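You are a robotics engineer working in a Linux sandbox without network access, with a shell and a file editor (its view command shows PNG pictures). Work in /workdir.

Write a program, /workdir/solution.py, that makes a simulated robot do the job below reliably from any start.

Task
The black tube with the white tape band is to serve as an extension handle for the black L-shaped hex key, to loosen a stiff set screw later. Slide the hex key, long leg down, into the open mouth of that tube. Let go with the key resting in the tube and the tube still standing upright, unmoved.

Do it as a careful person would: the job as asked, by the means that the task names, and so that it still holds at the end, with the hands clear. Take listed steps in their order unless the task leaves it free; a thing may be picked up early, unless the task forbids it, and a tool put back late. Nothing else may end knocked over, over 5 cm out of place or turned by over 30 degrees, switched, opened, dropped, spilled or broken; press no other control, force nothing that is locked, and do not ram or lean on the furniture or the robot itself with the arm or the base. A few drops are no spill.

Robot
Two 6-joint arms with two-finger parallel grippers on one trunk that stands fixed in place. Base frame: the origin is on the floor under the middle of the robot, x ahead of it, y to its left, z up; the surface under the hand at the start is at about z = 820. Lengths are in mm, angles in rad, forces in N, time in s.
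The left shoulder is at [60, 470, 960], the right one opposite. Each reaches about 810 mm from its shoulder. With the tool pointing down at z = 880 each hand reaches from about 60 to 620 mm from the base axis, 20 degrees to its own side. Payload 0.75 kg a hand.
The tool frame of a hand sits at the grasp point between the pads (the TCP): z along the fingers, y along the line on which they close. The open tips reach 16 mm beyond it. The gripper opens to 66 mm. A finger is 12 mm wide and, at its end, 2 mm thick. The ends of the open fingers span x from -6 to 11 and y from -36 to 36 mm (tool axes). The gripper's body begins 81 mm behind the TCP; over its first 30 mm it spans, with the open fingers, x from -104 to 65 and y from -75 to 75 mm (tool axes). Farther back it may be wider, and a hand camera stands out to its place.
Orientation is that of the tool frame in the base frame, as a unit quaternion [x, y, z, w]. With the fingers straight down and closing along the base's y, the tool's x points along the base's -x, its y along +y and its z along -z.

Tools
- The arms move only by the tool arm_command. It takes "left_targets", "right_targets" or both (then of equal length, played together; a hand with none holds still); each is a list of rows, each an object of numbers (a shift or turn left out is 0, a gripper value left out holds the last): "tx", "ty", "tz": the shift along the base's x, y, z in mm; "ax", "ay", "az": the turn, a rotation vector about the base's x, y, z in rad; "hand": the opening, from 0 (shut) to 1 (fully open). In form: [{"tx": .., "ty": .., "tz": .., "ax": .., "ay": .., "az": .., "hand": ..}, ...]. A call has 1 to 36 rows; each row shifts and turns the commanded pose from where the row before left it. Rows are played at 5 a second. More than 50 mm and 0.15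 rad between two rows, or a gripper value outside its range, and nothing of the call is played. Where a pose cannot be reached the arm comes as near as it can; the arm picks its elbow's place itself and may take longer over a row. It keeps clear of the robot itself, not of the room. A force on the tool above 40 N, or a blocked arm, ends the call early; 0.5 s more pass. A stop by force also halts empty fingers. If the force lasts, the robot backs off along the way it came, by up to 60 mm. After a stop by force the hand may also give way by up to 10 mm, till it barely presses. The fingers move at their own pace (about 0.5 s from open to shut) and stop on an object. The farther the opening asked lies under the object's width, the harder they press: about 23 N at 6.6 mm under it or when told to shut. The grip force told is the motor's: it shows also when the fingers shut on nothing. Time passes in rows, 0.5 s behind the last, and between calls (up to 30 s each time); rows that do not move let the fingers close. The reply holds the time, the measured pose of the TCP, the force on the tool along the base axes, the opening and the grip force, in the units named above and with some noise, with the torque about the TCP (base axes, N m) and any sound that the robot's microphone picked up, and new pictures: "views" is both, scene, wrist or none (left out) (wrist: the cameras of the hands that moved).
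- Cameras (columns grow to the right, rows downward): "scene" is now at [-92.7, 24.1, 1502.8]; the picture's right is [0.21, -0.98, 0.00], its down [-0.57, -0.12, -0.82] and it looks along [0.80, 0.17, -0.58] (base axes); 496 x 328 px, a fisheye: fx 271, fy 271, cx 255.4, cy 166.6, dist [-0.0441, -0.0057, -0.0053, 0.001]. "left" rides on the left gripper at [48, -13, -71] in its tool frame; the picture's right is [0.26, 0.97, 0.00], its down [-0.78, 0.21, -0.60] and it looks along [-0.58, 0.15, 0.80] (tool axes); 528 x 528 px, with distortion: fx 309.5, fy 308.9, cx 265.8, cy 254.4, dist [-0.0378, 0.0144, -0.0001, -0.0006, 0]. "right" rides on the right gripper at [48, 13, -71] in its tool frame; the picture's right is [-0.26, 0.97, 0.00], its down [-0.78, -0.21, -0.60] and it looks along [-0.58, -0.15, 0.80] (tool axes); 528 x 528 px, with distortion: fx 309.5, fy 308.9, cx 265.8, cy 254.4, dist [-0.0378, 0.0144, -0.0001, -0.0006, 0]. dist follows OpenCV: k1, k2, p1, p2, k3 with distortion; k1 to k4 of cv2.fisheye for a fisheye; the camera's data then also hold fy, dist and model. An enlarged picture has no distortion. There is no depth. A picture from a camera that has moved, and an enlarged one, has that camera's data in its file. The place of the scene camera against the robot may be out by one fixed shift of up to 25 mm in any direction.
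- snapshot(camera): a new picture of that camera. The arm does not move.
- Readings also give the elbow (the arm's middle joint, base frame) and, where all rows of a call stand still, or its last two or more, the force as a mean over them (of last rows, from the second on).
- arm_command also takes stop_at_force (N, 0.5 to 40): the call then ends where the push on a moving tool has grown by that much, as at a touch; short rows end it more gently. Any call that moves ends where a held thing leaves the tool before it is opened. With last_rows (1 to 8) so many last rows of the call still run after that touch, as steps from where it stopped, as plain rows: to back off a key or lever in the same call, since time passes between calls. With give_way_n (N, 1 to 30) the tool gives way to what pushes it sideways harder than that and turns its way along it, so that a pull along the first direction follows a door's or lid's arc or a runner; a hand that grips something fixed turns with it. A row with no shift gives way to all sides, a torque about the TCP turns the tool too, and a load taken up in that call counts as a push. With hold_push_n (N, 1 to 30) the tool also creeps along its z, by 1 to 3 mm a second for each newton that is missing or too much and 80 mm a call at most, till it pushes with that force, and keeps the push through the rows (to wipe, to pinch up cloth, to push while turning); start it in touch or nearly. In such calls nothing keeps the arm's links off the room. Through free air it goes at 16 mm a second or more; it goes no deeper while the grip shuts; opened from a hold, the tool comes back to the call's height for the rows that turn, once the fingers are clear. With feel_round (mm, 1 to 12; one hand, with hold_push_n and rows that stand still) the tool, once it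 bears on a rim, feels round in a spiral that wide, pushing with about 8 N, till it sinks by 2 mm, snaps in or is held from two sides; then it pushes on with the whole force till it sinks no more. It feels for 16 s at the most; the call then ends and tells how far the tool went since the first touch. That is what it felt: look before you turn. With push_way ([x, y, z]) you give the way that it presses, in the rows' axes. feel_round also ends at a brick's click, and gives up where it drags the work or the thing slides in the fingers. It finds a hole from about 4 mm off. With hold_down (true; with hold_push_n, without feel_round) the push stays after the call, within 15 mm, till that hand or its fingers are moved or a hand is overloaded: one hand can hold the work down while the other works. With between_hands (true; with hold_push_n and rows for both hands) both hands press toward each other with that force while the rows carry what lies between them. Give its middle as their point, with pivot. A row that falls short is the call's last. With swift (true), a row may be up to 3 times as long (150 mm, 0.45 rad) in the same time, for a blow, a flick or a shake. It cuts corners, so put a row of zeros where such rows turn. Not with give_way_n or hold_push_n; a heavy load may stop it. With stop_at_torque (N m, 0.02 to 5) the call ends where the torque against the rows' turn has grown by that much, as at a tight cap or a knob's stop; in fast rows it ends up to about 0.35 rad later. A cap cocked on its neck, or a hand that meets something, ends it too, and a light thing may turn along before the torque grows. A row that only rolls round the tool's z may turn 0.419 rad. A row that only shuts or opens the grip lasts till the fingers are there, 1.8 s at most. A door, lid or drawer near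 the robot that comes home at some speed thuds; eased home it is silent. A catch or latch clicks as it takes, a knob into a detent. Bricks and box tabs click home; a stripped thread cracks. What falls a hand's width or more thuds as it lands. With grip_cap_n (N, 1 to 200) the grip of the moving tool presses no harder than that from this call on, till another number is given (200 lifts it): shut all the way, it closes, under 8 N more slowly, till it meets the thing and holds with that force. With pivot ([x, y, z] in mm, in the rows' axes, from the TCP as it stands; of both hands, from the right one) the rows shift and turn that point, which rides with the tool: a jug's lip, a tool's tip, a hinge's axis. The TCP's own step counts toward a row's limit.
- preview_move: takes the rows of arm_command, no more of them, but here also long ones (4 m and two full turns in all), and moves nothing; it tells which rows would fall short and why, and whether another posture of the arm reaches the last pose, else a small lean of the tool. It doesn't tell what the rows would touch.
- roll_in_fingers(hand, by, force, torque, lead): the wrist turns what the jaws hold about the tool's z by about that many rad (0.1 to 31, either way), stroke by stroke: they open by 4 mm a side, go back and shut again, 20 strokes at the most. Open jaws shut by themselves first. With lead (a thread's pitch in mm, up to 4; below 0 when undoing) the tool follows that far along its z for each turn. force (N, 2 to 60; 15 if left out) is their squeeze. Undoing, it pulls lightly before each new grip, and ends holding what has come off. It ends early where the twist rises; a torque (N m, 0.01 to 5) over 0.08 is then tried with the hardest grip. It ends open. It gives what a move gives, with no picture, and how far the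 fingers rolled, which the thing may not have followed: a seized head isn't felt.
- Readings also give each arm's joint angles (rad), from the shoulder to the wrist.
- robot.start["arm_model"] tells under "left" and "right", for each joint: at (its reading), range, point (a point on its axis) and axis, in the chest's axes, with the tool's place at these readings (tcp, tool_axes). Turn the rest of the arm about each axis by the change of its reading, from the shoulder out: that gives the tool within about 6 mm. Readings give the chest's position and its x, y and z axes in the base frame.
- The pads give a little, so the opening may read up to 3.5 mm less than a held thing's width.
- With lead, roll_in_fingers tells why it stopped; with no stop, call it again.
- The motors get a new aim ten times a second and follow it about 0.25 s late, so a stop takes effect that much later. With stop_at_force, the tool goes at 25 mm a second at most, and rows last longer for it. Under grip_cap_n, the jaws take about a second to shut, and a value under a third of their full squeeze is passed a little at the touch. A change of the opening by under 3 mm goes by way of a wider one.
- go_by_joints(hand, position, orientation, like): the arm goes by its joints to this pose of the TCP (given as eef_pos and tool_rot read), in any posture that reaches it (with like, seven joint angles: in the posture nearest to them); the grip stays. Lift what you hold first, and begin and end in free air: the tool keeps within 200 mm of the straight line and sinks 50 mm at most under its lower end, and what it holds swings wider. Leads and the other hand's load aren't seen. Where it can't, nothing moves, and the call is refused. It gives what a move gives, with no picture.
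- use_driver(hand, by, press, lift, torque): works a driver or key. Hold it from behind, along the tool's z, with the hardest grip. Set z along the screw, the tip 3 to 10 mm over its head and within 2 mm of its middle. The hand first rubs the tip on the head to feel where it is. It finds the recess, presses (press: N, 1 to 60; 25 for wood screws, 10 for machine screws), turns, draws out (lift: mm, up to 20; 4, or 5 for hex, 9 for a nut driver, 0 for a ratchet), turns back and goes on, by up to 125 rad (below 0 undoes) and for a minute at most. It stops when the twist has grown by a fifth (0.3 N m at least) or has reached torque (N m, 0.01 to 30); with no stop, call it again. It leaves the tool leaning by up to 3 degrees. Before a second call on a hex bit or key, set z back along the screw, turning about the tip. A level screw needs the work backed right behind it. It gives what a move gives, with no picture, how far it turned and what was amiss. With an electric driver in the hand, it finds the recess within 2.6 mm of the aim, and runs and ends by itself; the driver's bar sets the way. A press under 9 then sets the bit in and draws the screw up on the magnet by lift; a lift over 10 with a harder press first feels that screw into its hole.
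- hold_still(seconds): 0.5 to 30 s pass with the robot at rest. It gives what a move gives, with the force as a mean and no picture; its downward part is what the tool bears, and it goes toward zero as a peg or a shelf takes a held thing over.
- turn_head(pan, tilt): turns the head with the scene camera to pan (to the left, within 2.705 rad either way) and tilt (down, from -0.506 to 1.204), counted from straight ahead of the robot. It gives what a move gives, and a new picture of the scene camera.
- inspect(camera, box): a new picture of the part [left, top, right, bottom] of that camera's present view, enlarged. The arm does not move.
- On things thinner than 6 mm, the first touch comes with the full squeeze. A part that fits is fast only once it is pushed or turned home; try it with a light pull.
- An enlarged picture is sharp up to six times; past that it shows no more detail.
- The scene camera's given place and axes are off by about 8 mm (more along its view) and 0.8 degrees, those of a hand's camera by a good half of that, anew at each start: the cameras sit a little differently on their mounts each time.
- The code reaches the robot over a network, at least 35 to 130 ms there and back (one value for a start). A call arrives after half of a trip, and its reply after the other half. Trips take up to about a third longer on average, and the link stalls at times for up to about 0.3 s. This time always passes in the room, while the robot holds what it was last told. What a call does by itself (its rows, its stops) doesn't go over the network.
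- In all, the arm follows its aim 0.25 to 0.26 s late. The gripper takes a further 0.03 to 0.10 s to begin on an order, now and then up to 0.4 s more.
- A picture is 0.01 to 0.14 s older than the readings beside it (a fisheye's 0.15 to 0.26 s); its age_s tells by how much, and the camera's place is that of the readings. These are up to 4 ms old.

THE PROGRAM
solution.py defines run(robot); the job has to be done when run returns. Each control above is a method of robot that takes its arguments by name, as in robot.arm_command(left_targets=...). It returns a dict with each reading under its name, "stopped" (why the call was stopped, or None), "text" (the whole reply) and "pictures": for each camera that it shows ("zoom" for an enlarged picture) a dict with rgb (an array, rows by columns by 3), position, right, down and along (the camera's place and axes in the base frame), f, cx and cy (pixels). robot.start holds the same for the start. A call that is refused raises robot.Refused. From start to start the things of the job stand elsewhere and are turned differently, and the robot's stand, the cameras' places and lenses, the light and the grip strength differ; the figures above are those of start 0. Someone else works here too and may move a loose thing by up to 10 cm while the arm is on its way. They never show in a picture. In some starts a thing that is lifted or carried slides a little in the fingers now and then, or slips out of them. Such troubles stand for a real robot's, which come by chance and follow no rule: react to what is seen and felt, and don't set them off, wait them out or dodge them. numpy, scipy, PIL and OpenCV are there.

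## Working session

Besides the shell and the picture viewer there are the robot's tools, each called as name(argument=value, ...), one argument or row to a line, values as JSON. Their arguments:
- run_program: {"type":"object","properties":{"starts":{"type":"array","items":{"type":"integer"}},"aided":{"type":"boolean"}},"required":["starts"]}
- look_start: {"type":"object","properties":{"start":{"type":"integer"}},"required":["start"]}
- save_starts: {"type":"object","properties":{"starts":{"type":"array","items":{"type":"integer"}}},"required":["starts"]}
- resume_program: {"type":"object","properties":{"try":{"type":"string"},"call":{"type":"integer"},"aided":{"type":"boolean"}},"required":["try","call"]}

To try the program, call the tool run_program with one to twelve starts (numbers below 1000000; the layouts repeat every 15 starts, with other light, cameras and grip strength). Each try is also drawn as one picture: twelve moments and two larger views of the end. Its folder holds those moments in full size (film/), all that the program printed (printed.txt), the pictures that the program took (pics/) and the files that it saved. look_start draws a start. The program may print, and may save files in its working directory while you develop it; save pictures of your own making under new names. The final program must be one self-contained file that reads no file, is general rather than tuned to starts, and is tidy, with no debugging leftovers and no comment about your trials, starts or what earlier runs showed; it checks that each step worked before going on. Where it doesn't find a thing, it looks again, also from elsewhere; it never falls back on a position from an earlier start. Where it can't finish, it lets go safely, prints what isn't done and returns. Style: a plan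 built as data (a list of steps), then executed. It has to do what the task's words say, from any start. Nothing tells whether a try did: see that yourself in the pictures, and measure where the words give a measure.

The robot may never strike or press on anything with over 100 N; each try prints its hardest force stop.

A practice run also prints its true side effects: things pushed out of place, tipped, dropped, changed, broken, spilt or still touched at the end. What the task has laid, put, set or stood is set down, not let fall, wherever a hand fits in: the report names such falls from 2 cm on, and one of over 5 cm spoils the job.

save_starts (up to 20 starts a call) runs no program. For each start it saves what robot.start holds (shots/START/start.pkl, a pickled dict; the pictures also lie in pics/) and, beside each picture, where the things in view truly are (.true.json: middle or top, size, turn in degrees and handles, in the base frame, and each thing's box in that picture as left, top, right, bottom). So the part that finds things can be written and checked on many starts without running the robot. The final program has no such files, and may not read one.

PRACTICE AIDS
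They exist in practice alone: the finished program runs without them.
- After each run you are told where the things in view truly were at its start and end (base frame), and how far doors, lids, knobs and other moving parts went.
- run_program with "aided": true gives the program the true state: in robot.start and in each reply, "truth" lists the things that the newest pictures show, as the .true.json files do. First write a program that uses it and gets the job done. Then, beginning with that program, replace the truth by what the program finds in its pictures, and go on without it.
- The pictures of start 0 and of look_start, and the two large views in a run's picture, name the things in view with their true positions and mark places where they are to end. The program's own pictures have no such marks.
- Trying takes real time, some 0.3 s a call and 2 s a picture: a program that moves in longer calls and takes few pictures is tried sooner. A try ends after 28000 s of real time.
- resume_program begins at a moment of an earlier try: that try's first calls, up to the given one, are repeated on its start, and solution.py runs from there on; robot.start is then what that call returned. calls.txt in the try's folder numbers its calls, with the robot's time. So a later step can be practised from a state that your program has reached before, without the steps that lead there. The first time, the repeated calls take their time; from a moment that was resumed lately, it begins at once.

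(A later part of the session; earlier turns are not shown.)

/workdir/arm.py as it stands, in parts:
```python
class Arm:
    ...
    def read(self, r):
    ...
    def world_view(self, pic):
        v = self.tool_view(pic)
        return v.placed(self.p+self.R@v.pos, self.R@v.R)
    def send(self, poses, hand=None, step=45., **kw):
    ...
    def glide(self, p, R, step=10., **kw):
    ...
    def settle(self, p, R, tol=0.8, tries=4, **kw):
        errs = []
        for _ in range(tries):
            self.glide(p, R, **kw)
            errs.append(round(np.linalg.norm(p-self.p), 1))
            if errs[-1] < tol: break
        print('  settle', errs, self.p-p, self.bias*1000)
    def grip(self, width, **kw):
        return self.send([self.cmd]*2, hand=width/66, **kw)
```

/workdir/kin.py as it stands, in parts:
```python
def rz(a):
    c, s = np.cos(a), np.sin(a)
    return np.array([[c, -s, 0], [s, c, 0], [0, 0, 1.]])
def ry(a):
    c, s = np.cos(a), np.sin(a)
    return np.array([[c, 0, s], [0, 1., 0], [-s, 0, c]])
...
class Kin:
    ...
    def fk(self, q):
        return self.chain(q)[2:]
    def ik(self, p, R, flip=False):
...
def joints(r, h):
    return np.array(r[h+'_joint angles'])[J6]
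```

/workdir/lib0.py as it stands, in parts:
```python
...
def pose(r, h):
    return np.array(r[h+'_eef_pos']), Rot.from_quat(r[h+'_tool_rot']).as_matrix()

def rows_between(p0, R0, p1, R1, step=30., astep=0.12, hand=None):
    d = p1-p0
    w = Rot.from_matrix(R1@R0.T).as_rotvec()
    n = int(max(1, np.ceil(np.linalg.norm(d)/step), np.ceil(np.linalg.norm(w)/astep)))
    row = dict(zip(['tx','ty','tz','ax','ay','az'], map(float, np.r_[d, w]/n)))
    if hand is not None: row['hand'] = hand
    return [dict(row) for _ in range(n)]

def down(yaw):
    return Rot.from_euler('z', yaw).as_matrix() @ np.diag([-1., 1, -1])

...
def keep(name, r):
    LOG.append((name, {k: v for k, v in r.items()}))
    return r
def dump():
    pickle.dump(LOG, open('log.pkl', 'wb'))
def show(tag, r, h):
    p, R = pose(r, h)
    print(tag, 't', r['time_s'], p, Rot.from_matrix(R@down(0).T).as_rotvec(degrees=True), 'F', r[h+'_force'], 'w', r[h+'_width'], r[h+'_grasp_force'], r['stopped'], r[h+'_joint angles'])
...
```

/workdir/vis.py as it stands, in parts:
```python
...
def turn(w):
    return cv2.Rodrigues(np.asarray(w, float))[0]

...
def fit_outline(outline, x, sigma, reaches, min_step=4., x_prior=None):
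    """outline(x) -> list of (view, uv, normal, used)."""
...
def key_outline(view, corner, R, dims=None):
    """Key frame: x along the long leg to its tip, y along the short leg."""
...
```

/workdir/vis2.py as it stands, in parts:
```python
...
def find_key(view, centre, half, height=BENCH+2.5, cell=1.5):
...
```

View /workdir/tmp/m.png

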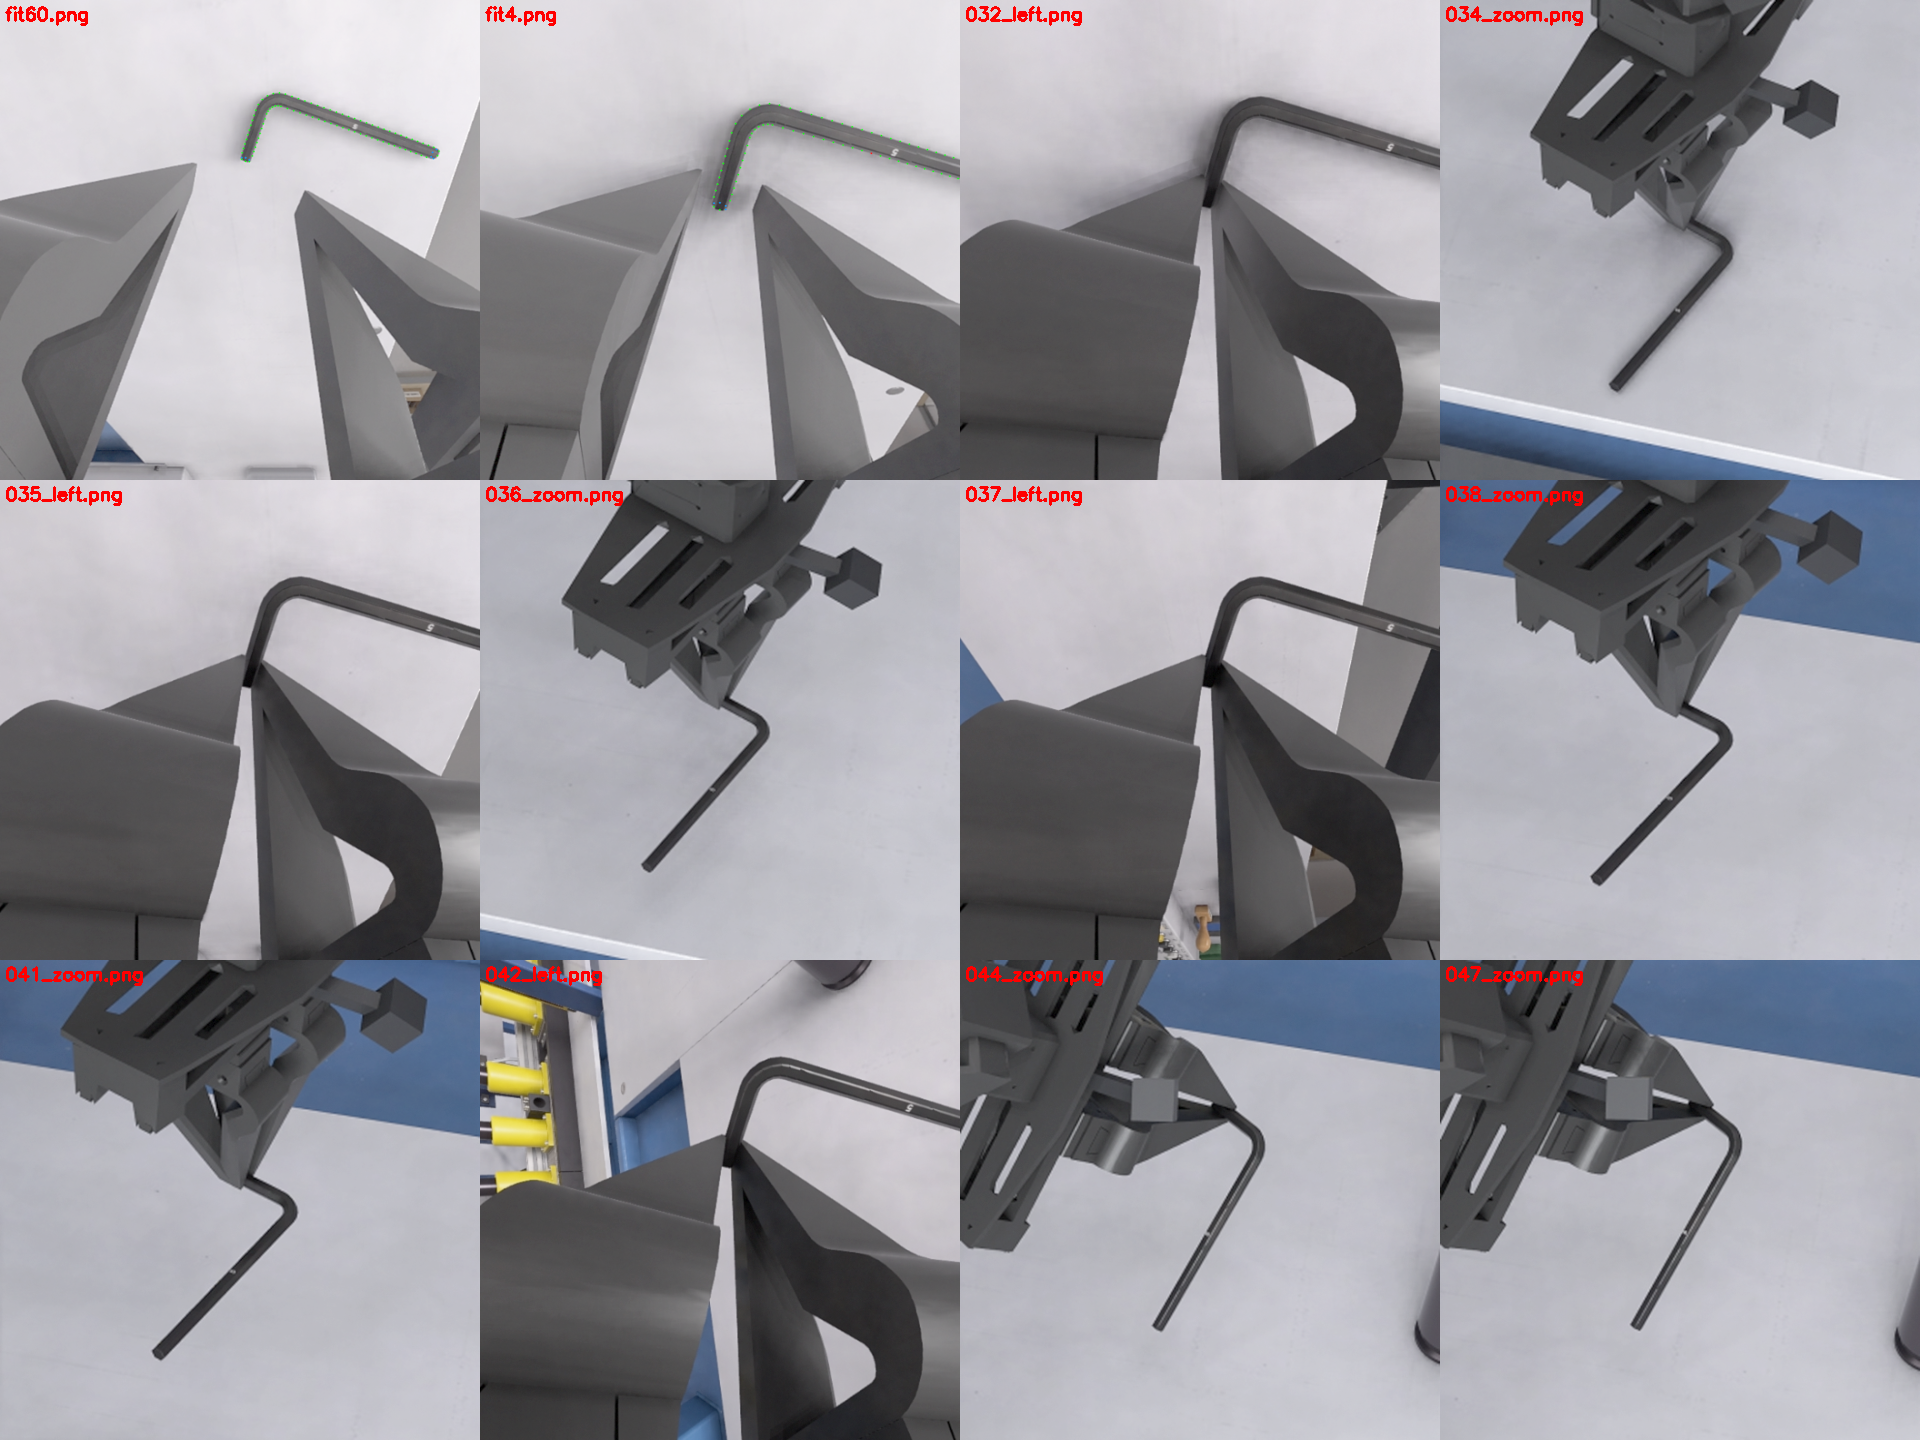

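```bash
cd /workdir; d=$(ls -d runs/*|tail -1); tail -8 $d/calls.txt; cat > e5.py <<'EOF'
def run(robot):
    r = robot.start
    k = Kin(r, 'left'); C = pose(r, 'left')
    def path(q1, n):
        nonlocal C, r
        q0 = joints(r, 'left'); rows = []
        for t in np.linspace(0, 1, n+1)[1:]:
            P = k.fk(q0+(q1-q0)*t); rows += rows_between(*C, *P, step=45, astep=.14); C = P
        print('preview', robot.preview_move(left_targets=rows)['text'])
        r = robot.arm_command(left_targets=rows); show('path', r, 'left'); print(len(rows), [l for l in r['text'].split('\n') if not l.startswith(('left_', 'right_', 'chest', 'head'))])
    def jump(q1):
        nonlocal C, r
        C = k.fk(q1)
        r = robot.go_by_joints(hand='left', position=C[0].tolist(), orientation=Rot.from_matrix(C[1]).as_quat().tolist(), like=np.insert(q1, 2, 0).tolist())
        show('jump', r, 'left'); print(C[0], [l for l in r['text'].split('\n') if not l.startswith(('left_', 'right_', 'chest', 'head'))])
    a = np.array([0.85, 0.56, 1.052, -0.035, 1.574, 1.981]); b = np.array([0.83, 0.19, 2.33, -0.09, -0.95, 1.62])
    path(a, 20); path(b, 34)
    jump(a); jump(b); path(a, 34); jump(b)
    for i in range(4):
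        r = robot.hold_still(seconds=5); show('hold', r, 'left')
    jump(b+[0, 0, 0, .6, 0, 0]); jump(np.array([0.83, 0.19, 2.33, 2.45, 0.95, -1.52]))
    path(a, 35)
    r = robot.arm_command(left_targets=[{}]); show('zero', r, 'left')
EOF
cat lib0.py kin.py e5.py > solution.py
```

```text
32 36.0 s arm_command
33 36.1 s inspect
34 56.7 s hold_still
35 56.8 s inspect
36 62.2 s arm_command
37 62.3 s inspect
38 82.9 s hold_still
39 83.0 s inspect
```

run_program(
  starts=[0],
  aided=true,
)

```text
start 0: the program ran to its end; ended at 62 s after 18 calls; force stops 0; side effects: none; picture: runs/006_start0/film.png
truly, at the start (base frame, mm): hex key middle [345.0, 95.0, 822.0], turned -23.0 degrees; short tube top [427.0, -85.0, 831.0], turned 129.0 degrees; white-taped tube middle [427.0, -85.0, 896.0], turned 129.0 degrees; gauge plunger middle [600.0, -500.0, 1096.0], slid to -0.0 (shut 0.0, open 45.0)
truly, at the end (base frame, mm): hex key middle [345.0, 95.0, 822.0], turned -23.0 degrees; short tube top [427.0, -85.0, 831.0], turned 129.0 degrees; white-taped tube middle [427.0, -85.0, 896.0], turned 129.0 degrees; gauge plunger middle [600.0, -500.0, 1096.0], slid to -0.0 (shut 0.0, open 45.0)
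truly, parts that move: gauge plunger slides from 0 (shut) to 45 (open) mm: -0 at the start, -0 to -0 on the way, -0 at the end
last pose)
path t 9.7 [434.8  52.  923.2] [-51.41 -16.73  45.18] F [9.2, -14.4, -4.9] w 66.0 0.1 None [0.843, 0.354, 0.0, 1.845, -0.393, 0.028, 2.08]
34 ['time_s: 9.7', "left hand out of reach, approached as far as the arm can: row 22 (row 22: the arm can't take that pose from this posture; short by 4.0 mm and 0.052 rad)", "left joints allow a turn about the tool's z of: [6.283, -1.745]"]
jump t 12.2 [395.3 100.7 963.5] [ 3.99 -1.81 64.97] F [-14.1, 16.7, -4.9] w 66.0 0.1 None [0.85, 0.565, 0.0, 1.066, -0.038, 1.569, 1.986]
[395.72  98.43 970.79] ['time_s: 12.2']
jump t 15.8 [380.3  98.1 982.1] [-83.94 -29.18  30.59] F [8.8, -9.5, -6.5] w 66.0 0.2 None [0.831, 0.222, 0.0, 2.327, -0.087, -0.935, 1.621]
[379.27  99.26 999.28] ['time_s: 15.8']
preview every row is in reach
path t 23.2 [395.6 101.1 962.9] [ 3.51 -1.69 64.56] F [-14.0, 16.8, -5.0] w 66.0 0.0 None [0.846, 0.56, 0.0, 1.077, -0.035, 1.557, 1.974]
34 ['time_s: 23.2', "left joints allow a turn about the tool's z of: [4.887, -1.047]"]
jump t 26.8 [380.   98.  981.6] [-84.08 -28.8   30.47] F [8.0, -9.1, -7.4] w 66.0 0.1 None [0.829, 0.223, 0.0, 2.328, -0.094, -0.939, 1.627]
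[379.27  99.26 999.28] ['time_s: 26.8']
hold t 32.3 [379.3  99.1 981.9] [-84.06 -29.05  30.46] F [7.2, -6.7, -7.0] w 66.0 0.1 None [0.829, 0.22, 0.0, 2.332, -0.093, -0.942, 1.623]
hold t 37.9 [379.4  99.  982.8] [-84.2  -29.18  30.47] F [3.9, -4.2, -7.6] w 66.0 0.0 None [0.829, 0.218, 0.0, 2.332, -0.091, -0.942, 1.623]
hold t 43.5 [379.4  99.1 983.6] [-84.28 -29.21  30.5 ] F [3.3, -3.2, -6.1] w 66.0 0.0 None [0.831, 0.216, 0.0, 2.334, -0.091, -0.942, 1.623]
hold t 49.0 [379.1  99.1 984.4] [-84.37 -29.19  30.48] F [2.7, -2.9, -5.2] w 66.0 0.0 None [0.831, 0.215, 0.0, 2.334, -0.091, -0.942, 1.623]
jump t 50.5 [436.6 173.1 974.1] [-83.97 -36.63  66.88] F [3.9, -5.9, -4.1] w 66.0 0.1 None [0.831, 0.215, 0.0, 2.334, 0.499, -0.944, 1.618]
[437.59 174.64 987.63] ['time_s: 50.5']
jump t 53.7 [295.   61.8 976. ] [-80.39 -21.7   -6.15] F [3.8, -2.1, 6.5] w 66.0 0.0 None [0.829, 0.19, 0.0, 2.328, 2.449, 0.937, -1.515]
[293.48  61.19 977.93] ['time_s: 53.7']
preview every row is in reach
path t 61.3 [393.9  99.8 964.7] [ 3.63 -1.09 64.3 ] F [-14.0, 16.0, -4.6] w 66.0 0.0 None [0.848, 0.562, 0.0, 1.07, -0.028, 1.564, 1.97]
35 ['time_s: 61.3', "left joints allow a turn about the tool's z of: [4.887, -1.047]"]
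zero t 62.1 [394.6 100.  964.8] [ 3.63 -1.33 64.3 ] F [-14.3, 16.9, -5.3] w 66.0 0.1 None [0.848, 0.562, 0.0, 1.068, -0.03, 1.566, 1.972]
```

```bash
cd /workdir; d=$(ls -d runs/*|tail -1); head -c 3500 $d/printed.txt
```

```text
preview every row is in reach
path t 4.6 [392.6 101.  972.4] [ 3.62 -2.17 64.14] F [-14.1, 15.0, -3.1] w 66.0 0.1 None [0.855, 0.55, 0.0, 1.065, -0.045, 1.58, 1.976]
20 ['time_s: 4.6', "left joints allow a turn about the tool's z of: [4.887, -1.047]"]
preview left hand would fall short: row 23, 24, 25, 26, 27, 28, 29, 30, 31, 32, 33, 34 (row 23: the arm can't take that pose from this posture; short by 3.0 mm and 0.052 rad; another posture of the arm reaches the last pose)
path t 9.7 [434.8  52.  923.2] [-51.41 -16.73  45.18] F [9.2, -14.4, -4.9] w 66.0 0.1 None [0.843, 0.354, 0.0, 1.845, -0.393, 0.028, 2.08]
34 ['time_s: 9.7', "left hand out of reach, approached as far as the arm can: row 22 (row 22: the arm can't take that pose from this posture; short by 4.0 mm and 0.052 rad)", "left joints allow a turn about the tool's z of: [6.283, -1.745]"]
jump t 12.2 [395.3 100.7 963.5] [ 3.99 -1.81 64.97] F [-14.1, 16.7, -4.9] w 66.0 0.1 None [0.85, 0.565, 0.0, 1.066, -0.038, 1.569, 1.986]
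[395.72  98.43 970.79] ['time_s: 12.2']
jump t 15.8 [380.3  98.1 982.1] [-83.94 -29.18  30.59] F [8.8, -9.5, -6.5] w 66.0 0.2 None [0.831, 0.222, 0.0, 2.327, -0.087, -0.935, 1.621]
[379.27  99.26 999.28] ['time_s: 15.8']
preview every row is in reach
path t 23.2 [395.6 101.1 962.9] [ 3.51 -1.69 64.56] F [-14.0, 16.8, -5.0] w 66.0 0.0 None [0.846, 0.56, 0.0, 1.077, -0.035, 1.557, 1.974]
34 ['time_s: 23.2', "left joints allow a turn about the tool's z of: [4.887, -1.047]"]
jump t 26.8 [380.   98.  981.6] [-84.08 -28.8   30.47] F [8.0, -9.1, -7.4] w 66.0 0.1 None [0.829, 0.223, 0.0, 2.328, -0.094, -0.939, 1.627]
[379.27  99.26 999.28] ['time_s: 26.8']
hold t 32.3 [379.3  99.1 981.9] [-84.06 -29.05  30.46] F [7.2, -6.7, -7.0] w 66.0 0.1 None [0.829, 0.22, 0.0, 2.332, -0.093, -0.942, 1.623]
hold t 37.9 [379.4  99.  982.8] [-84.2  -29.18  30.47] F [3.9, -4.2, -7.6] w 66.0 0.0 None [0.829, 0.218, 0.0, 2.332, -0.091, -0.942, 1.623]
hold t 43.5 [379.4  99.1 983.6] [-84.28 -29.21  30.5 ] F [3.3, -3.2, -6.1] w 66.0 0.0 None [0.831, 0.216, 0.0, 2.334, -0.091, -0.942, 1.623]
hold t 49.0 [379.1  99.1 984.4] [-84.37 -29.19  30.48] F [2.7, -2.9, -5.2] w 66.0 0.0 None [0.831, 0.215, 0.0, 2.334, -0.091, -0.942, 1.623]
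jump t 50.5 [436.6 173.1 974.1] [-83.97 -36.63  66.88] F [3.9, -5.9, -4.1] w 66.0 0.1 None [0.831, 0.215, 0.0, 2.334, 0.499, -0.944, 1.618]
[437.59 174.64 987.63] ['time_s: 50.5']
jump t 53.7 [295.   61.8 976. ] [-80.39 -21.7   -6.15] F [3.8, -2.1, 6.5] w 66.0 0.0 None [0.829, 0.19, 0.0, 2.328, 2.449, 0.937, -1.515]
[293.48  61.19 977.93] ['time_s: 53.7']
preview every row is in reach
path t 61.3 [393.9  99.8 964.7] [ 3.63 -1.09 64.3 ] F [-14.0, 16.0, -4.6] w 66.0 0.0 None [0.848, 0.562, 0.0, 1.07, -0.028, 1.564, 1.97]
35 ['time_s: 61.3', "left joints allow a turn about the tool's z of: [4.887, -1.047]"]
zero t 62.1 [394.6 100.  964.8] [ 3.63 -1.33 64.3 ] F [-14.3, 16.9, -5.3] w 66.0 0.1 None [0.848, 0.562, 0.0, 1.068, -0.03, 1.566, 1.972]
```

```bash
cd /workdir; cat >> arm.py <<'EOF'
    def jump(self, q):
        p, R = self.kin.fk(q)
        r = self.robot.go_by_joints(hand=self.hand, position=p.tolist(), orientation=Rot.from_matrix(R).as_quat().tolist(), like=np.insert(q, 2, 0).tolist())
        self.cmd = p, R
        return self.read(r)
EOF
cat > e6.py <<'EOF'
def truth(r, name):
    return [t for t in r.get('truth', []) if t['name'] == name]
def run(robot):
    r = robot.start
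    L, Rr = Arm(robot, 'left'), Arm(robot, 'right')
    Rr.send([(np.array([250, -380, 1060.]), down(0))])
    r = robot.turn_head(pan=0.25, tilt=0.8)
    def grasp_pose(corner, Rk, up):
        R = np.c_[-Rk[:, 1], Rk[:, 0]*np.sign(-Rk[2, 2]), Rk[:, 2]*np.sign(-Rk[2, 2])]
        return corner+Rk[:, 1]*29-R@[3, 0, 14+up], R
    for i in range(2):
        k = truth(r, 'hex key')[0]
        Rk = rz(np.radians(k['yaw']))@np.diag([-1., 1, -1])
        corner = np.array(k['centre'])+[0, 0, .5]+rz(np.radians(k['yaw']))@[44.6, -15.1, 0]
        L.jump(L.kin.ik(*grasp_pose(corner, Rk, 200-140*i)))
        r = L.grip(36)
        print('key', k, truth(r, 'white-taped tube'))
    for up in (60, 30, 8):
        L.settle(*grasp_pose(corner, Rk, up), tries=2)
        v = L.world_view(keep('look', robot.snapshot(camera='left'))['pictures']['left'])
        if up == 60:
            sc, corner, Rk = find_key(v, corner+Rk[:, 0]*30, 130); print(sc)
        f = lambda x: [key_outline(v, corner+x[:3], turn(x[3:])@Rk)]
        x, info = fit_outline(f, np.zeros(6), [8, 8, 8, .05, .05, .05], [12, 6, 3, 2, 2])
        corner, Rk = corner+x[:3], turn(x[3:])@Rk
        print(up, 'corner', corner, 'normal', Rk[:, 2]*57.3, 'yaw', np.degrees(np.arctan2(-Rk[1, 0], -Rk[0, 0])), info['share'], truth(L.r, 'hex key')[0]['centre'])
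        if up == 30: L.grip(20)
    for up in (2, 0, -1.5, -3, -4.5):
        p, R = grasp_pose(corner, Rk, up)
        b = L.bias.copy(); L.glide(p, R); L.bias = b
        print(up, L.p-p, L.r['left_force'])
    r = L.grip(0); show('shut', r, 'left')
    def note(tag):
        k = truth(L.r, 'hex key')
        keep(tag, L.r)
        if k: print(tag, L.r['time_s'], L.width, L.r['stopped'], (np.array(k[0]['centre'])-L.p)@L.R, [l for l in L.r['text'].split('\n') if not l.startswith(('left', 'right_', 'chest', 'head', 'time'))])
    note('shut')
    L.glide(L.p+[0, 0, 40], L.R, views='wrist'); note('lift')
    L.glide(L.p+[0, 0, 220], L.R, views='wrist'); note('lift')
    rng = np.random.default_rng(0)
    for i in range(44):
        while True:
            p = rng.uniform([280, -150, 1100], [520, 250, 1160])
            az = np.arctan2(p[1]-470, p[0]-60)
            R = down(rng.uniform(-3, 3))@turn(rng.normal(0, .25, 3)) if i < 20 else rz(az+rng.normal(0, .3))@ry(np.pi/2+rng.normal(0, .1))@rz(-np.pi/2+rng.normal(0, .2))
            q = L.kin.ik(p, R, i >= 20)
            if q is not None and (np.abs(q[3]) < 1.2) and (q > L.kin.lim[:, 0]+.1).all() and (q < L.kin.lim[:, 1]-.1).all(): break
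        try:
            L.jump(q); note('pose')
        except robot.Refused as e:
            print('refused', e)
        if L.width < 2: break
    dump()
EOF
cat lib0.py kin.py vis.py vis2.py arm.py e6.py > solution.py
```

```text
(no output)
```

run_program(
  starts=[0,1,2,3,4,10],
  aided=true,
)

```text
start 0: the program crashed; ended at 24 s after 23 calls; force stops 1, the hardest at 40 N; side effects: none; picture: runs/007_start0/film.png
truly, at the start (base frame, mm): hex key middle [345.0, 95.0, 822.0], turned -23.0 degrees; short tube top [427.0, -85.0, 831.0], turned 129.0 degrees; white-taped tube middle [427.0, -85.0, 896.0], turned 129.0 degrees; gauge plunger middle [600.0, -500.0, 1096.0], slid to -0.0 (shut 0.0, open 45.0)
truly, at the end (base frame, mm): hex key middle [370.0, 54.0, 822.0], turned -17.0 degrees; short tube top [427.0, -85.0, 831.0], turned 129.0 degrees; white-taped tube middle [427.0, -85.0, 896.0], turned 129.0 degrees; gauge plunger middle [600.0, -500.0, 1096.0], slid to -0.0 (shut 0.0, open 45.0); check scale middle [385.0, -730.0, 829.0], turned -90.0 degrees
truly, parts that move: gauge plunger slides from 0 (shut) to 45 (open) mm: -0 at the start, -0 to -0 on the way, -0 at the end
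 [ 1.03 -1.87 -3.18] [ -1.51 -33.66   3.63  -3.68   0.8   -0.62]
30 corner [409.77  31.89 820.33] normal [ -0.27   2.01 -57.26] yaw -19.455471891034325 0.9655172413793104 [372.0, 52.0, 822.0]
  settle [np.float64(4.0), np.float64(2.0)] [ 0.56 -1.27  1.38] [ -0.17 -21.85  -2.27  -4.7    0.02   2.53]
8 corner [410.36  31.94 820.33] normal [ -0.44   2.73 -57.23] yaw -19.459901968616652 0.8488372093023255 [372.0, 52.0, 822.0]
2 [ 0.13  1.49 -1.66] [-16.5, 18.8, 0.1]
0 [0.85 0.99 0.63] [-14.2, 16.8, 4.5]
-1.5 [1.06 0.82 2.03] [10.9, -10.6, 14.8]
-3 [1.17 0.65 3.63] [-12.5, 17.5, 6.1]
-4.5 [1.28 0.58 5.13] [-16.6, 21.2, 8.2]
STOPPED stopped in row 1 (left hand): the force on the tool passed its limit at 40 N (the readings are from after the stop); the commanded pose is now the measured one
shut t 22.6 [420.5  61.6 835.9] [ 2.69 -1.22 70.19] F [-7.4, 8.2, -0.7] w 5.6 1.6 stopped in row 1 (left hand): the force on the tool passed its limit at 40 N (the readings are from after the stop); the commanded pose is now the measured one [0.857, 0.843, 0.0, 0.995, -0.024, 1.344, 2.087]
shut 22.6 5.6 stopped in row 1 (left hand): the force on the tool passed its limit at 40 N (the readings are from after the stop); the commanded pose is now the measured one [27.27 42.67 12.82] ['stops so far: 1, the hardest at 40 N', 'stopped in row 1 (left hand): the force on the tool passed its limit at 40 N (the readings are from after the stop); the commanded pose is now the measured one']
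lift 24.2 4.9 None [31.12 42.19 60.86] ['stops so far: 1, the hardest at 40 N']
Traceback (most recent call last):
  File "solution.py", line 440, in run
    L.glide(L.p+[0, 0, 220], L.R, views='wrist'); note('lift')
    ~~~~~~~^^^^^^^^^^^^^^^^^^^^^^^^^^^^^^^^^^^^^
  File "solution.py", line 376, in glide
    path = [self.q]+[self.near(self.p+(p-self.p)*t, turn(w*t)@self.R) for t in np.arange(1, n+1)/n]
                     ~~~~~~~~~^^^^^^^^^^^^^^^^^^^^^^^^^^^^^^^^^^^^^^^
  File "solution.py", line 372, in near
    return min(sols, key=lambda q: np.abs(q-self.q).sum())
  File "solution.py", line 372, in <lambda>
    return min(sols, key=lambda q: np.abs(q-self.q).sum())
                                          ~^~~~~~~
TypeError: unsupported operand type(s) for -: 'NoneType' and 'float'

start 1: the program crashed; ended at 27 s after 23 calls; force stops 0; side effects: hex key is still touched; picture: runs/007_start1/film.png
truly, at the start (base frame, mm): hex key middle [396.0, 77.0, 822.0], turned 14.0 degrees; short tube top [285.0, -98.0, 831.0], turned -88.0 degrees; white-taped tube middle [285.0, -98.0, 896.0], turned -88.0 degrees
truly, at the end (base frame, mm): hex key middle [395.0, 75.0, 854.0], turned 14.0 degrees; short tube top [285.0, -98.0, 831.0], turned -88.0 degrees; white-taped tube middle [285.0, -98.0, 896.0], turned -88.0 degrees; gauge plunger middle [550.0, -550.0, 1096.0], slid to -0.0 (shut 0.0, open 45.0)
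truly, parts that move: gauge plunger slides from 0 (shut) to 45 (open) mm: -0 at the start, -0 to -0 on the way, -0 at the end
e-taped tube', 'centre': [285.0, -98.0, 896.0], 'size': [35.0, 35.0, 152.0], 'yaw': -88.0, 'tilt': 0, 'foot_top_z': [820.0, 972.0]}]
key {'name': 'hex key', 'centre': [396.0, 77.0, 822.0], 'size': [95.0, 36.0, 5.0], 'yaw': 14.0, 'tilt': 0, 'foot_top_z': [820.0, 825.0], 'handles': [[390.0, 60.0, 822.0]]} [{'name': 'white-taped tube', 'centre': [285.0, -98.0, 896.0], 'size': [35.0, 35.0, 152.0], 'yaw': -88.0, 'tilt': 0, 'foot_top_z': [820.0, 972.0]}]
  settle [np.float64(18.3), np.float64(2.4)] [-0.79 -2.19  0.4 ] [ -2.3  -32.61  -1.9    0.     0.86  -0.46]
1.0
60 corner [440.12  65.98 822.46] normal [ -0.38  -1.77 -57.27] yaw 13.035823704963581 1.0 [396.0, 77.0, 822.0]
  settle [np.float64(4.4), np.float64(2.1)] [-1.08 -0.8   1.58] [ -0.11 -21.27  -2.88  -4.39  -6.43   0.4 ]
30 corner [440.17  67.1  823.28] normal [  0.26  -3.17 -57.21] yaw 13.21697168228071 0.9885057471264368 [396.0, 77.0, 822.0]
  settle [np.float64(1.7), np.float64(3.1)] [ 1.05 -0.72  2.81] [  1.39 -21.98   5.68  -3.39 -11.45   4.41]
8 corner [440.06  68.02 822.9 ] normal [  1.1   -3.35 -57.19] yaw 13.147424990661627 0.9534883720930233 [396.0, 77.0, 822.0]
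2 [0.3  0.24 0.49] [13.8, -12.3, 1.7]
0 [0.06 0.36 2.29] [-13.6, 14.2, 5.5]
-1.5 [0.13 0.34 3.79] [-5.8, 5.6, 8.6]
-3 [0.11 0.53 5.29] [-10.1, 8.0, 10.2]
-4.5 [0.68 0.42 6.68] [-16.7, 17.3, 14.5]
shut t 25.1 [433.1  95.5 837.3] [ -4.86   2.5  102.69] F [-10.6, 10.7, 12.1] w 4.4 33.0 None [0.777, 0.689, 0.0, 1.283, 0.033, 1.089, 2.553]
shut 25.1 4.4 None [12.57 41.39 14.69] []
lift 26.7 4.4 None [12.28 41.41 15.46] []
Traceback (most recent call last):
  File "solution.py", line 440, in run
    L.glide(L.p+[0, 0, 220], L.R, views='wrist'); note('lift')
    ~~~~~~~^^^^^^^^^^^^^^^^^^^^^^^^^^^^^^^^^^^^^
  File "solution.py", line 376, in glide
    path = [self.q]+[self.near(self.p+(p-self.p)*t, turn(w*t)@self.R) for t in np.arange(1, n+1)/n]
                     ~~~~~~~~~^^^^^^^^^^^^^^^^^^^^^^^^^^^^^^^^^^^^^^^
  File "solution.py", line 372, in near
    return min(sols, key=lambda q: np.abs(q-self.q).sum())
  File "solution.py", line 372, in <lambda>
    return min(sols, key=lambda q: np.abs(q-self.q).sum())
                                          ~^~~~~~~
TypeError: unsupported operand type(s) for -: 'NoneType' and 'float'

start 2: the program ran to its end; ended at 71 s after 67 calls; force stops 0; side effects: hex key is still touched; picture: runs/007_start2/film.png
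truly, at the start (base frame, mm): hex key middle [343.0, 117.0, 822.0], turned 126.0 degrees; short tube top [376.0, -3.0, 831.0], turned -70.0 degrees; white-taped tube middle [376.0, -3.0, 896.0], turned -70.0 degrees
truly, at the end (base frame, mm): hex key middle [342.0, 8.0, 1104.0], turned 25.0 degrees; short tube top [376.0, -3.0, 831.0], turned -70.0 degrees; white-taped tube middle [376.0, -3.0, 896.0], turned -70.0 degrees; gauge plunger middle [600.0, -500.0, 1096.0], slid to -0.0 (shut 0.0, open 45.0); check scale middle [385.0, -730.0, 829.0], turned -90.0 degrees; red cap middle [611.0, -642.0, 987.0], turned -90.0 degrees
truly, parts that move: gauge plunger slides from 0 (shut) to 45 (open) mm: -0 at the start, -0 to -0 on the way, -0 at the end
ormal [ -3.07  -0.05 -57.22] yaw 124.80697153775796 0.9069767441860465 [343.0, 117.0, 822.0]
2 [-0.05 -0.43  1.28] [-9.6, 10.4, 0.1]
0 [ 0.86 -0.23  0.88] [4.2, -4.4, 11.0]
-1.5 [ 0.64 -0.33  2.48] [-8.1, 12.4, 2.9]
-3 [ 1.22 -0.73  3.77] [3.6, -3.6, 16.4]
-4.5 [ 1.3  -0.62  5.17] [4.3, -3.1, 16.9]
shut t 23.6 [304.1 143.5 837.2] [  -3.35   -0.46 -145.06] F [-2.7, 4.0, 11.1] w 4.4 20.7 None [0.908, 0.387, 0.0, 1.82, 0.052, 0.944, -1.656]
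shut 23.6 4.4 None [17.82 46.88 13.08] []
lift 25.1 4.4 None [17.95 46.26 12.79] []
lift 30.4 4.4 None [20.22 46.35 13.01] []
pose 33.7 4.4 None [20.98 39.97 14.29] []
pose 37.6 4.4 None [22.48 45.42 17.63] []
refused it found no way there; nothing moved
pose 39.9 4.4 None [16.08 46.36 10.05] []
pose 41.9 4.4 None [21.31 45.73  9.6 ] []
pose 43.3 4.4 None [19.39 46.84 10.36] []
pose 45.5 4.4 None [19.27 47.31 16.73] []
pose 46.7 4.4 None [18.46 46.68 17.41] []
pose 49.6 4.4 None [19.45 50.9   6.41] []
pose 52.0 4.4 None [14.83 43.44 11.33] []
pose 54.6 4.4 None [20.98 40.87 15.55] []
pose 56.8 4.4 None [14.97 36.84  9.15] []
pose 59.7 4.4 None [21.85 39.76 20.42] []
refused it found no way there; nothing moved
refused it found no way there; nothing moved
pose 63.1 4.4 None [17.58 43.63 15.53] []
pose 66.6 4.4 None [21.5  42.5  19.56] []
pose 67.7 4.4 None [19.77 42.34 21.28] []
refused it found no way there; nothing moved
pose 69.2 4.4 None [22.72 44.4  17.31] []
refused it found no way there; nothing moved
refused it found no way there; nothing moved
refused it found no way there; nothing moved
refused it found no way there; nothing moved
refused it found no way there; nothing moved
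refused it found no way there; nothing moved
refused it found no way there; nothing moved
refused it found no way there; nothing moved
refused it found no way there; nothing moved
refused it found no way there; nothing moved
refused it found no way there; nothing moved
refused it found no way there; nothing moved
refused it found no way there; nothing moved
refused it found no way there; nothing moved
refused it found no way there; nothing moved
refused it found no way there; nothing moved
refused it found no way there; nothing moved
refused it found no way there; nothing moved
refused it found no way there; nothing moved
refused it found no way there; nothing moved
refused it found no way there; nothing moved
refused it found no way there; nothing moved
refused it found no way there; nothing moved
refused it found no way there; nothing moved

start 3: the program ran to its end; ended at 67 s after 68 calls; force stops 0; side effects: hex key is still touched; picture: runs/007_start3/film.png
truly, at the start (base frame, mm): hex key middle [370.0, 273.0, 822.0], turned -16.0 degrees; short tube top [409.0, -141.0, 831.0], turned -174.0 degrees; white-taped tube middle [409.0, -141.0, 896.0], turned -174.0 degrees
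truly, at the end (base frame, mm): hex key middle [339.0, 12.0, 1107.0], turned 23.0 degrees; short tube top [409.0, -141.0, 831.0], turned -174.0 degrees; gauge plunger middle [550.0, -450.0, 1096.0], slid to -0.0 (shut 0.0, open 45.0); white-taped tube middle [409.0, -141.0, 896.0], turned -174.0 degrees; red cap middle [561.0, -592.0, 987.0], turned -90.0 degrees; check scale middle [335.0, -680.0, 829.0], turned -90.0 degrees; capped black tube middle [561.0, -592.0, 908.0], turned -90.0 degrees; red cap middle [561.0, -654.0, 987.0], turned -20.0 degrees; check scale tare button middle [249.0, -735.0, 839.0], slid to -0.0 (shut 0.0, open 2.0); capped black tube middle [561.0, -654.0, 908.0], turned -20.0 degrees
truly, parts that move: gauge plunger slides from 0 (shut) to 45 (open) mm: -0 at the start, -0 to -0 on the way, -0 at the end; check scale tare button slides from 0 (shut) to 2 (open) mm: -0 at the start, -0 to -0 on the way, -0 at the end
61 821.37] normal [  0.32   0.87 -57.29] yaw -10.296429700727032 0.9425287356321839 [415.0, 234.0, 822.0]
2 [0.54 0.25 0.13] [3.1, -1.0, 5.8]
0 [0.23 0.52 0.53] [3.1, -1.6, 8.4]
-1.5 [ 1.72 -0.2   1.93] [-16.9, 9.1, 3.7]
-3 [ 1.91 -0.13  3.33] [3.6, -0.3, 11.5]
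-4.5 [ 1.81 -0.15  4.93] [7.1, -2.9, 14.8]
shut t 23.8 [461.7 246.2 835.9] [ 0.   -0.99 79.45] F [-0.3, 0.6, 13.3] w 4.4 20.4 None [0.515, 0.524, 0.0, 1.588, -0.017, 1.025, 1.911]
shut 23.8 4.4 None [21.69 43.63 13.19] []
lift 25.3 4.4 None [21.08 43.89 12.22] []
lift 30.5 4.4 None [19.64 44.71 12.56] []
pose 31.9 4.4 None [20.13 44.23 11.34] []
pose 35.7 4.4 None [17.93 44.26 12.5 ] []
refused it found no way there; nothing moved
pose 38.0 4.4 None [18.15 43.27 11.45] []
pose 39.9 4.4 None [18.24 44.24 11.73] []
pose 41.2 4.4 None [17.5  43.66 12.26] []
pose 43.4 4.4 None [18.85 42.64 12.61] []
pose 44.6 4.4 None [17.59 41.97 12.54] []
pose 47.5 4.4 None [17.76 44.68 11.73] []
pose 49.8 4.4 None [17.9  42.35 12.9 ] []
pose 52.3 4.4 None [19.42 45.   11.92] []
pose 54.5 4.4 None [18.05 42.66 11.6 ] []
pose 57.4 4.4 None [19.71 45.48 13.29] []
refused it found no way there; nothing moved
refused it found no way there; nothing moved
pose 60.7 4.4 None [17.6  42.78 12.97] []
pose 64.1 4.4 None [18.77 45.7  12.87] []
pose 65.2 4.4 None [19.38 44.76 13.27] []
refused it found no way there; nothing moved
pose 66.6 4.4 None [20.19 44.97 11.98] []
refused it found no way there; nothing moved
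refused it found no way there; nothing moved
refused it found no way there; nothing moved
refused it found no way there; nothing moved
refused it found no way there; nothing moved
refused it found no way there; nothing moved
refused it found no way there; nothing moved
refused it found no way there; nothing moved
refused it found no way there; nothing moved
refused it found no way there; nothing moved
refused it found no way there; nothing moved
refused it found no way there; nothing moved
refused it found no way there; nothing moved
refused it found no way there; nothing moved
refused it found no way there; nothing moved
refused it found no way there; nothing moved
refused it found no way there; nothing moved
refused it found no way there; nothing moved
refused it found no way there; nothing moved
refused it found no way there; nothing moved
refused it found no way there; nothing moved
refused it found no way there; nothing moved
refused it found no way there; nothing moved
refused it found no way there; nothing moved

start 4: the program ran to its end; ended at 67 s after 68 calls; force stops 0; side effects: hex key is still touched; picture: runs/007_start4/film.png
truly, at the start (base frame, mm): hex key middle [381.0, 233.0, 822.0], turned -31.0 degrees; short tube top [539.0, -46.0, 831.0], turned -84.0 degrees; white-taped tube middle [539.0, -46.0, 896.0], turned -84.0 degrees; red cap middle [361.0, 629.0, 830.0], turned -90.0 degrees
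truly, at the end (base frame, mm): hex key middle [338.0, 12.0, 1100.0], turned 21.0 degrees; short tube top [539.0, -46.0, 831.0], turned -84.0 degrees; white-taped tube middle [539.0, -46.0, 896.0], turned -84.0 degrees; gauge plunger middle [600.0, -500.0, 1096.0], slid to -0.0 (shut 0.0, open 45.0); check scale middle [385.0, -730.0, 829.0], turned -90.0 degrees
truly, parts that move: gauge plunger slides from 0 (shut) to 45 (open) mm: -0 at the start, -0 to -0 on the way, -0 at the end; reset button slides from 0 (shut) to 4 (open) mm: -0 at the start, -0 to -0 on the way, -0 at the end
 normal [ -1.65  -3.39 -57.18] yaw -29.521103831526812 0.9418604651162791 [381.0, 233.0, 822.0]
2 [ 0.18 -1.1   3.37] [11.6, -8.3, 2.5]
0 [ 0.23 -1.19  5.27] [-9.8, 4.6, 13.0]
-1.5 [ 0.48 -1.2   6.77] [-10.0, 4.4, 14.0]
-3 [ 0.62 -1.01  8.16] [-5.7, 3.4, 18.7]
-4.5 [ 0.96 -1.42  9.56] [-23.5, 15.5, 17.7]
shut t 22.9 [430.7 222.5 837.7] [-3.24  2.76 60.64] F [-12.8, 9.6, 15.5] w 4.2 32.7 None [0.559, 0.469, 0.0, 1.679, 0.08, 0.967, 1.573]
shut 22.9 4.2 None [14.48 45.22 14.65] []
lift 24.5 4.2 None [14.32 44.16 15.03] []
lift 29.7 4.2 None [17.09 42.34 15.26] []
pose 31.0 4.2 None [19.55 41.73 15.62] []
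pose 34.9 4.2 None [18.57 45.85 18.49] []
refused it found no way there; nothing moved
pose 37.1 4.2 None [14.03 45.94  8.79] []
pose 39.1 4.2 None [17.07 47.32 10.33] []
pose 40.4 4.2 None [15.99 46.32 10.18] []
pose 42.6 4.2 None [17.29 47.83 16.08] []
pose 43.8 4.2 None [16.73 47.72 17.56] []
pose 46.7 4.2 None [15.5  51.52  6.61] []
pose 49.1 4.2 None [13.15 42.43 11.4 ] []
pose 51.6 4.2 None [18.98 43.72 15.59] []
pose 53.8 4.2 None [13.79 37.09  8.21] []
pose 56.7 4.2 None [18.82 41.3  21.22] []
refused it found no way there; nothing moved
refused it found no way there; nothing moved
pose 60.0 4.2 None [15.47 42.98 15.12] []
pose 63.4 4.2 None [18.59 43.46 19.87] []
pose 64.5 4.2 None [15.7  43.05 20.7 ] []
refused it found no way there; nothing moved
pose 66.0 4.2 None [18.66 46.27 18.17] []
refused it found no way there; nothing moved
refused it found no way there; nothing moved
refused it found no way there; nothing moved
refused it found no way there; nothing moved
refused it found no way there; nothing moved
refused it found no way there; nothing moved
refused it found no way there; nothing moved
refused it found no way there; nothing moved
refused it found no way there; nothing moved
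refused it found no way there; nothing moved
refused it found no way there; nothing moved
refused it found no way there; nothing moved
refused it found no way there; nothing moved
refused it found no way there; nothing moved
refused it found no way there; nothing moved
refused it found no way there; nothing moved
refused it found no way there; nothing moved
refused it found no way there; nothing moved
refused it found no way there; nothing moved
refused it found no way there; nothing moved
refused it found no way there; nothing moved
refused it found no way there; nothing moved
refused it found no way there; nothing moved
refused it found no way there; nothing moved

start 10: the program ran to its end; ended at 72 s after 68 calls; force stops 0; side effects: hex key is still touched; picture: runs/007_start10/film.png
truly, at the start (base frame, mm): hex key middle [404.0, 237.0, 822.0], turned 43.0 degrees; short tube top [436.0, -158.0, 831.0], turned 151.0 degrees; white-taped tube middle [436.0, -158.0, 896.0], turned 151.0 degrees
truly, at the end (base frame, mm): hex key middle [354.0, 13.0, 1077.0], turned 25.0 degrees; short tube top [436.0, -158.0, 831.0], turned 151.0 degrees; white-taped tube middle [436.0, -158.0, 896.0], turned 151.0 degrees; gauge plunger middle [550.0, -500.0, 1096.0], slid to -0.0 (shut 0.0, open 45.0); check scale middle [335.0, -730.0, 829.0], turned -90.0 degrees; capped black tube middle [561.0, -642.0, 908.0], turned -90.0 degrees
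truly, parts that move: gauge plunger slides from 0 (shut) to 45 (open) mm: -0 at the start, -0 to -0 on the way, -0 at the end
.2 ] normal [  0.94   0.66 -57.29] yaw 43.9913192461366 0.8372093023255814 [404.0, 237.0, 822.0]
2 [ 1.6  -0.7   0.91] [-10.3, 6.7, 4.6]
0 [ 0.46 -1.52 -0.29] [-0.9, -0.3, 6.3]
-1.5 [ 0.54 -1.34  1.21] [1.9, -4.2, 7.7]
-3 [ 0.71 -1.25  2.51] [4.1, -4.0, 15.7]
-4.5 [ 0.69 -1.27  4.  ] [-8.2, 2.6, 13.6]
shut t 24.7 [423.1 273.9 836.5] [ -1.02  -0.87 133.48] F [-9.1, -0.2, 12.4] w 4.4 33.0 None [0.503, 0.389, 0.0, 1.82, -0.017, 0.918, 2.84]
shut 24.7 4.4 None [13.64 43.71 12.89] []
lift 26.4 4.4 None [14.02 43.55 13.54] []
lift 31.6 4.4 None [14.05 43.47 12.64] []
pose 33.1 4.4 None [13.9  44.63 13.46] []
pose 37.1 4.4 None [16.   42.84 17.42] []
refused it found no way there; nothing moved
pose 39.5 4.4 None [16.31 45.94 17.18] []
pose 41.5 4.4 None [16.42 43.24 18.36] []
pose 43.0 4.4 None [16.81 44.36 17.61] []
pose 45.2 4.4 None [15.1  45.95 17.21] []
pose 46.5 4.2 None [15.08 41.29 35.82] []
pose 49.4 4.2 None [13.99 37.27 39.6 ] []
pose 51.9 4.2 None [12.48 41.02 37.3 ] []
pose 54.5 4.2 None [ 8.14 37.14 40.85] []
pose 56.7 4.2 None [10.38 40.4  41.25] []
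pose 59.8 4.1 None [ 9.8  37.78 42.39] []
refused it found no way there; nothing moved
refused it found no way there; nothing moved
pose 63.3 4.1 None [14.64 38.57 44.11] []
pose 66.8 4.1 None [11.8  36.27 43.01] []
pose 68.0 4.1 None [10.52 37.45 43.38] []
refused it found no way there; nothing moved
pose 69.6 4.1 None [10.59 36.69 45.52] []
refused it found no way there; nothing moved
refused it found no way there; nothing moved
refused it found no way there; nothing moved
refused it found no way there; nothing moved
refused it found no way there; nothing moved
refused it found no way there; nothing moved
refused it found no way there; nothing moved
refused it found no way there; nothing moved
refused it found no way there; nothing moved
refused it found no way there; nothing moved
refused it found no way there; nothing moved
refused it found no way there; nothing moved
refused it found no way there; nothing moved
refused it found no way there; nothing moved
refused it found no way there; nothing moved
refused it found no way there; nothing moved
refused it found no way there; nothing moved
refused it found no way there; nothing moved
refused it found no way there; nothing moved
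refused it found no way there; nothing moved
refused it found no way there; nothing moved
refused it found no way there; nothing moved
refused it found no way there; nothing moved
refused it found no way there; nothing moved
```

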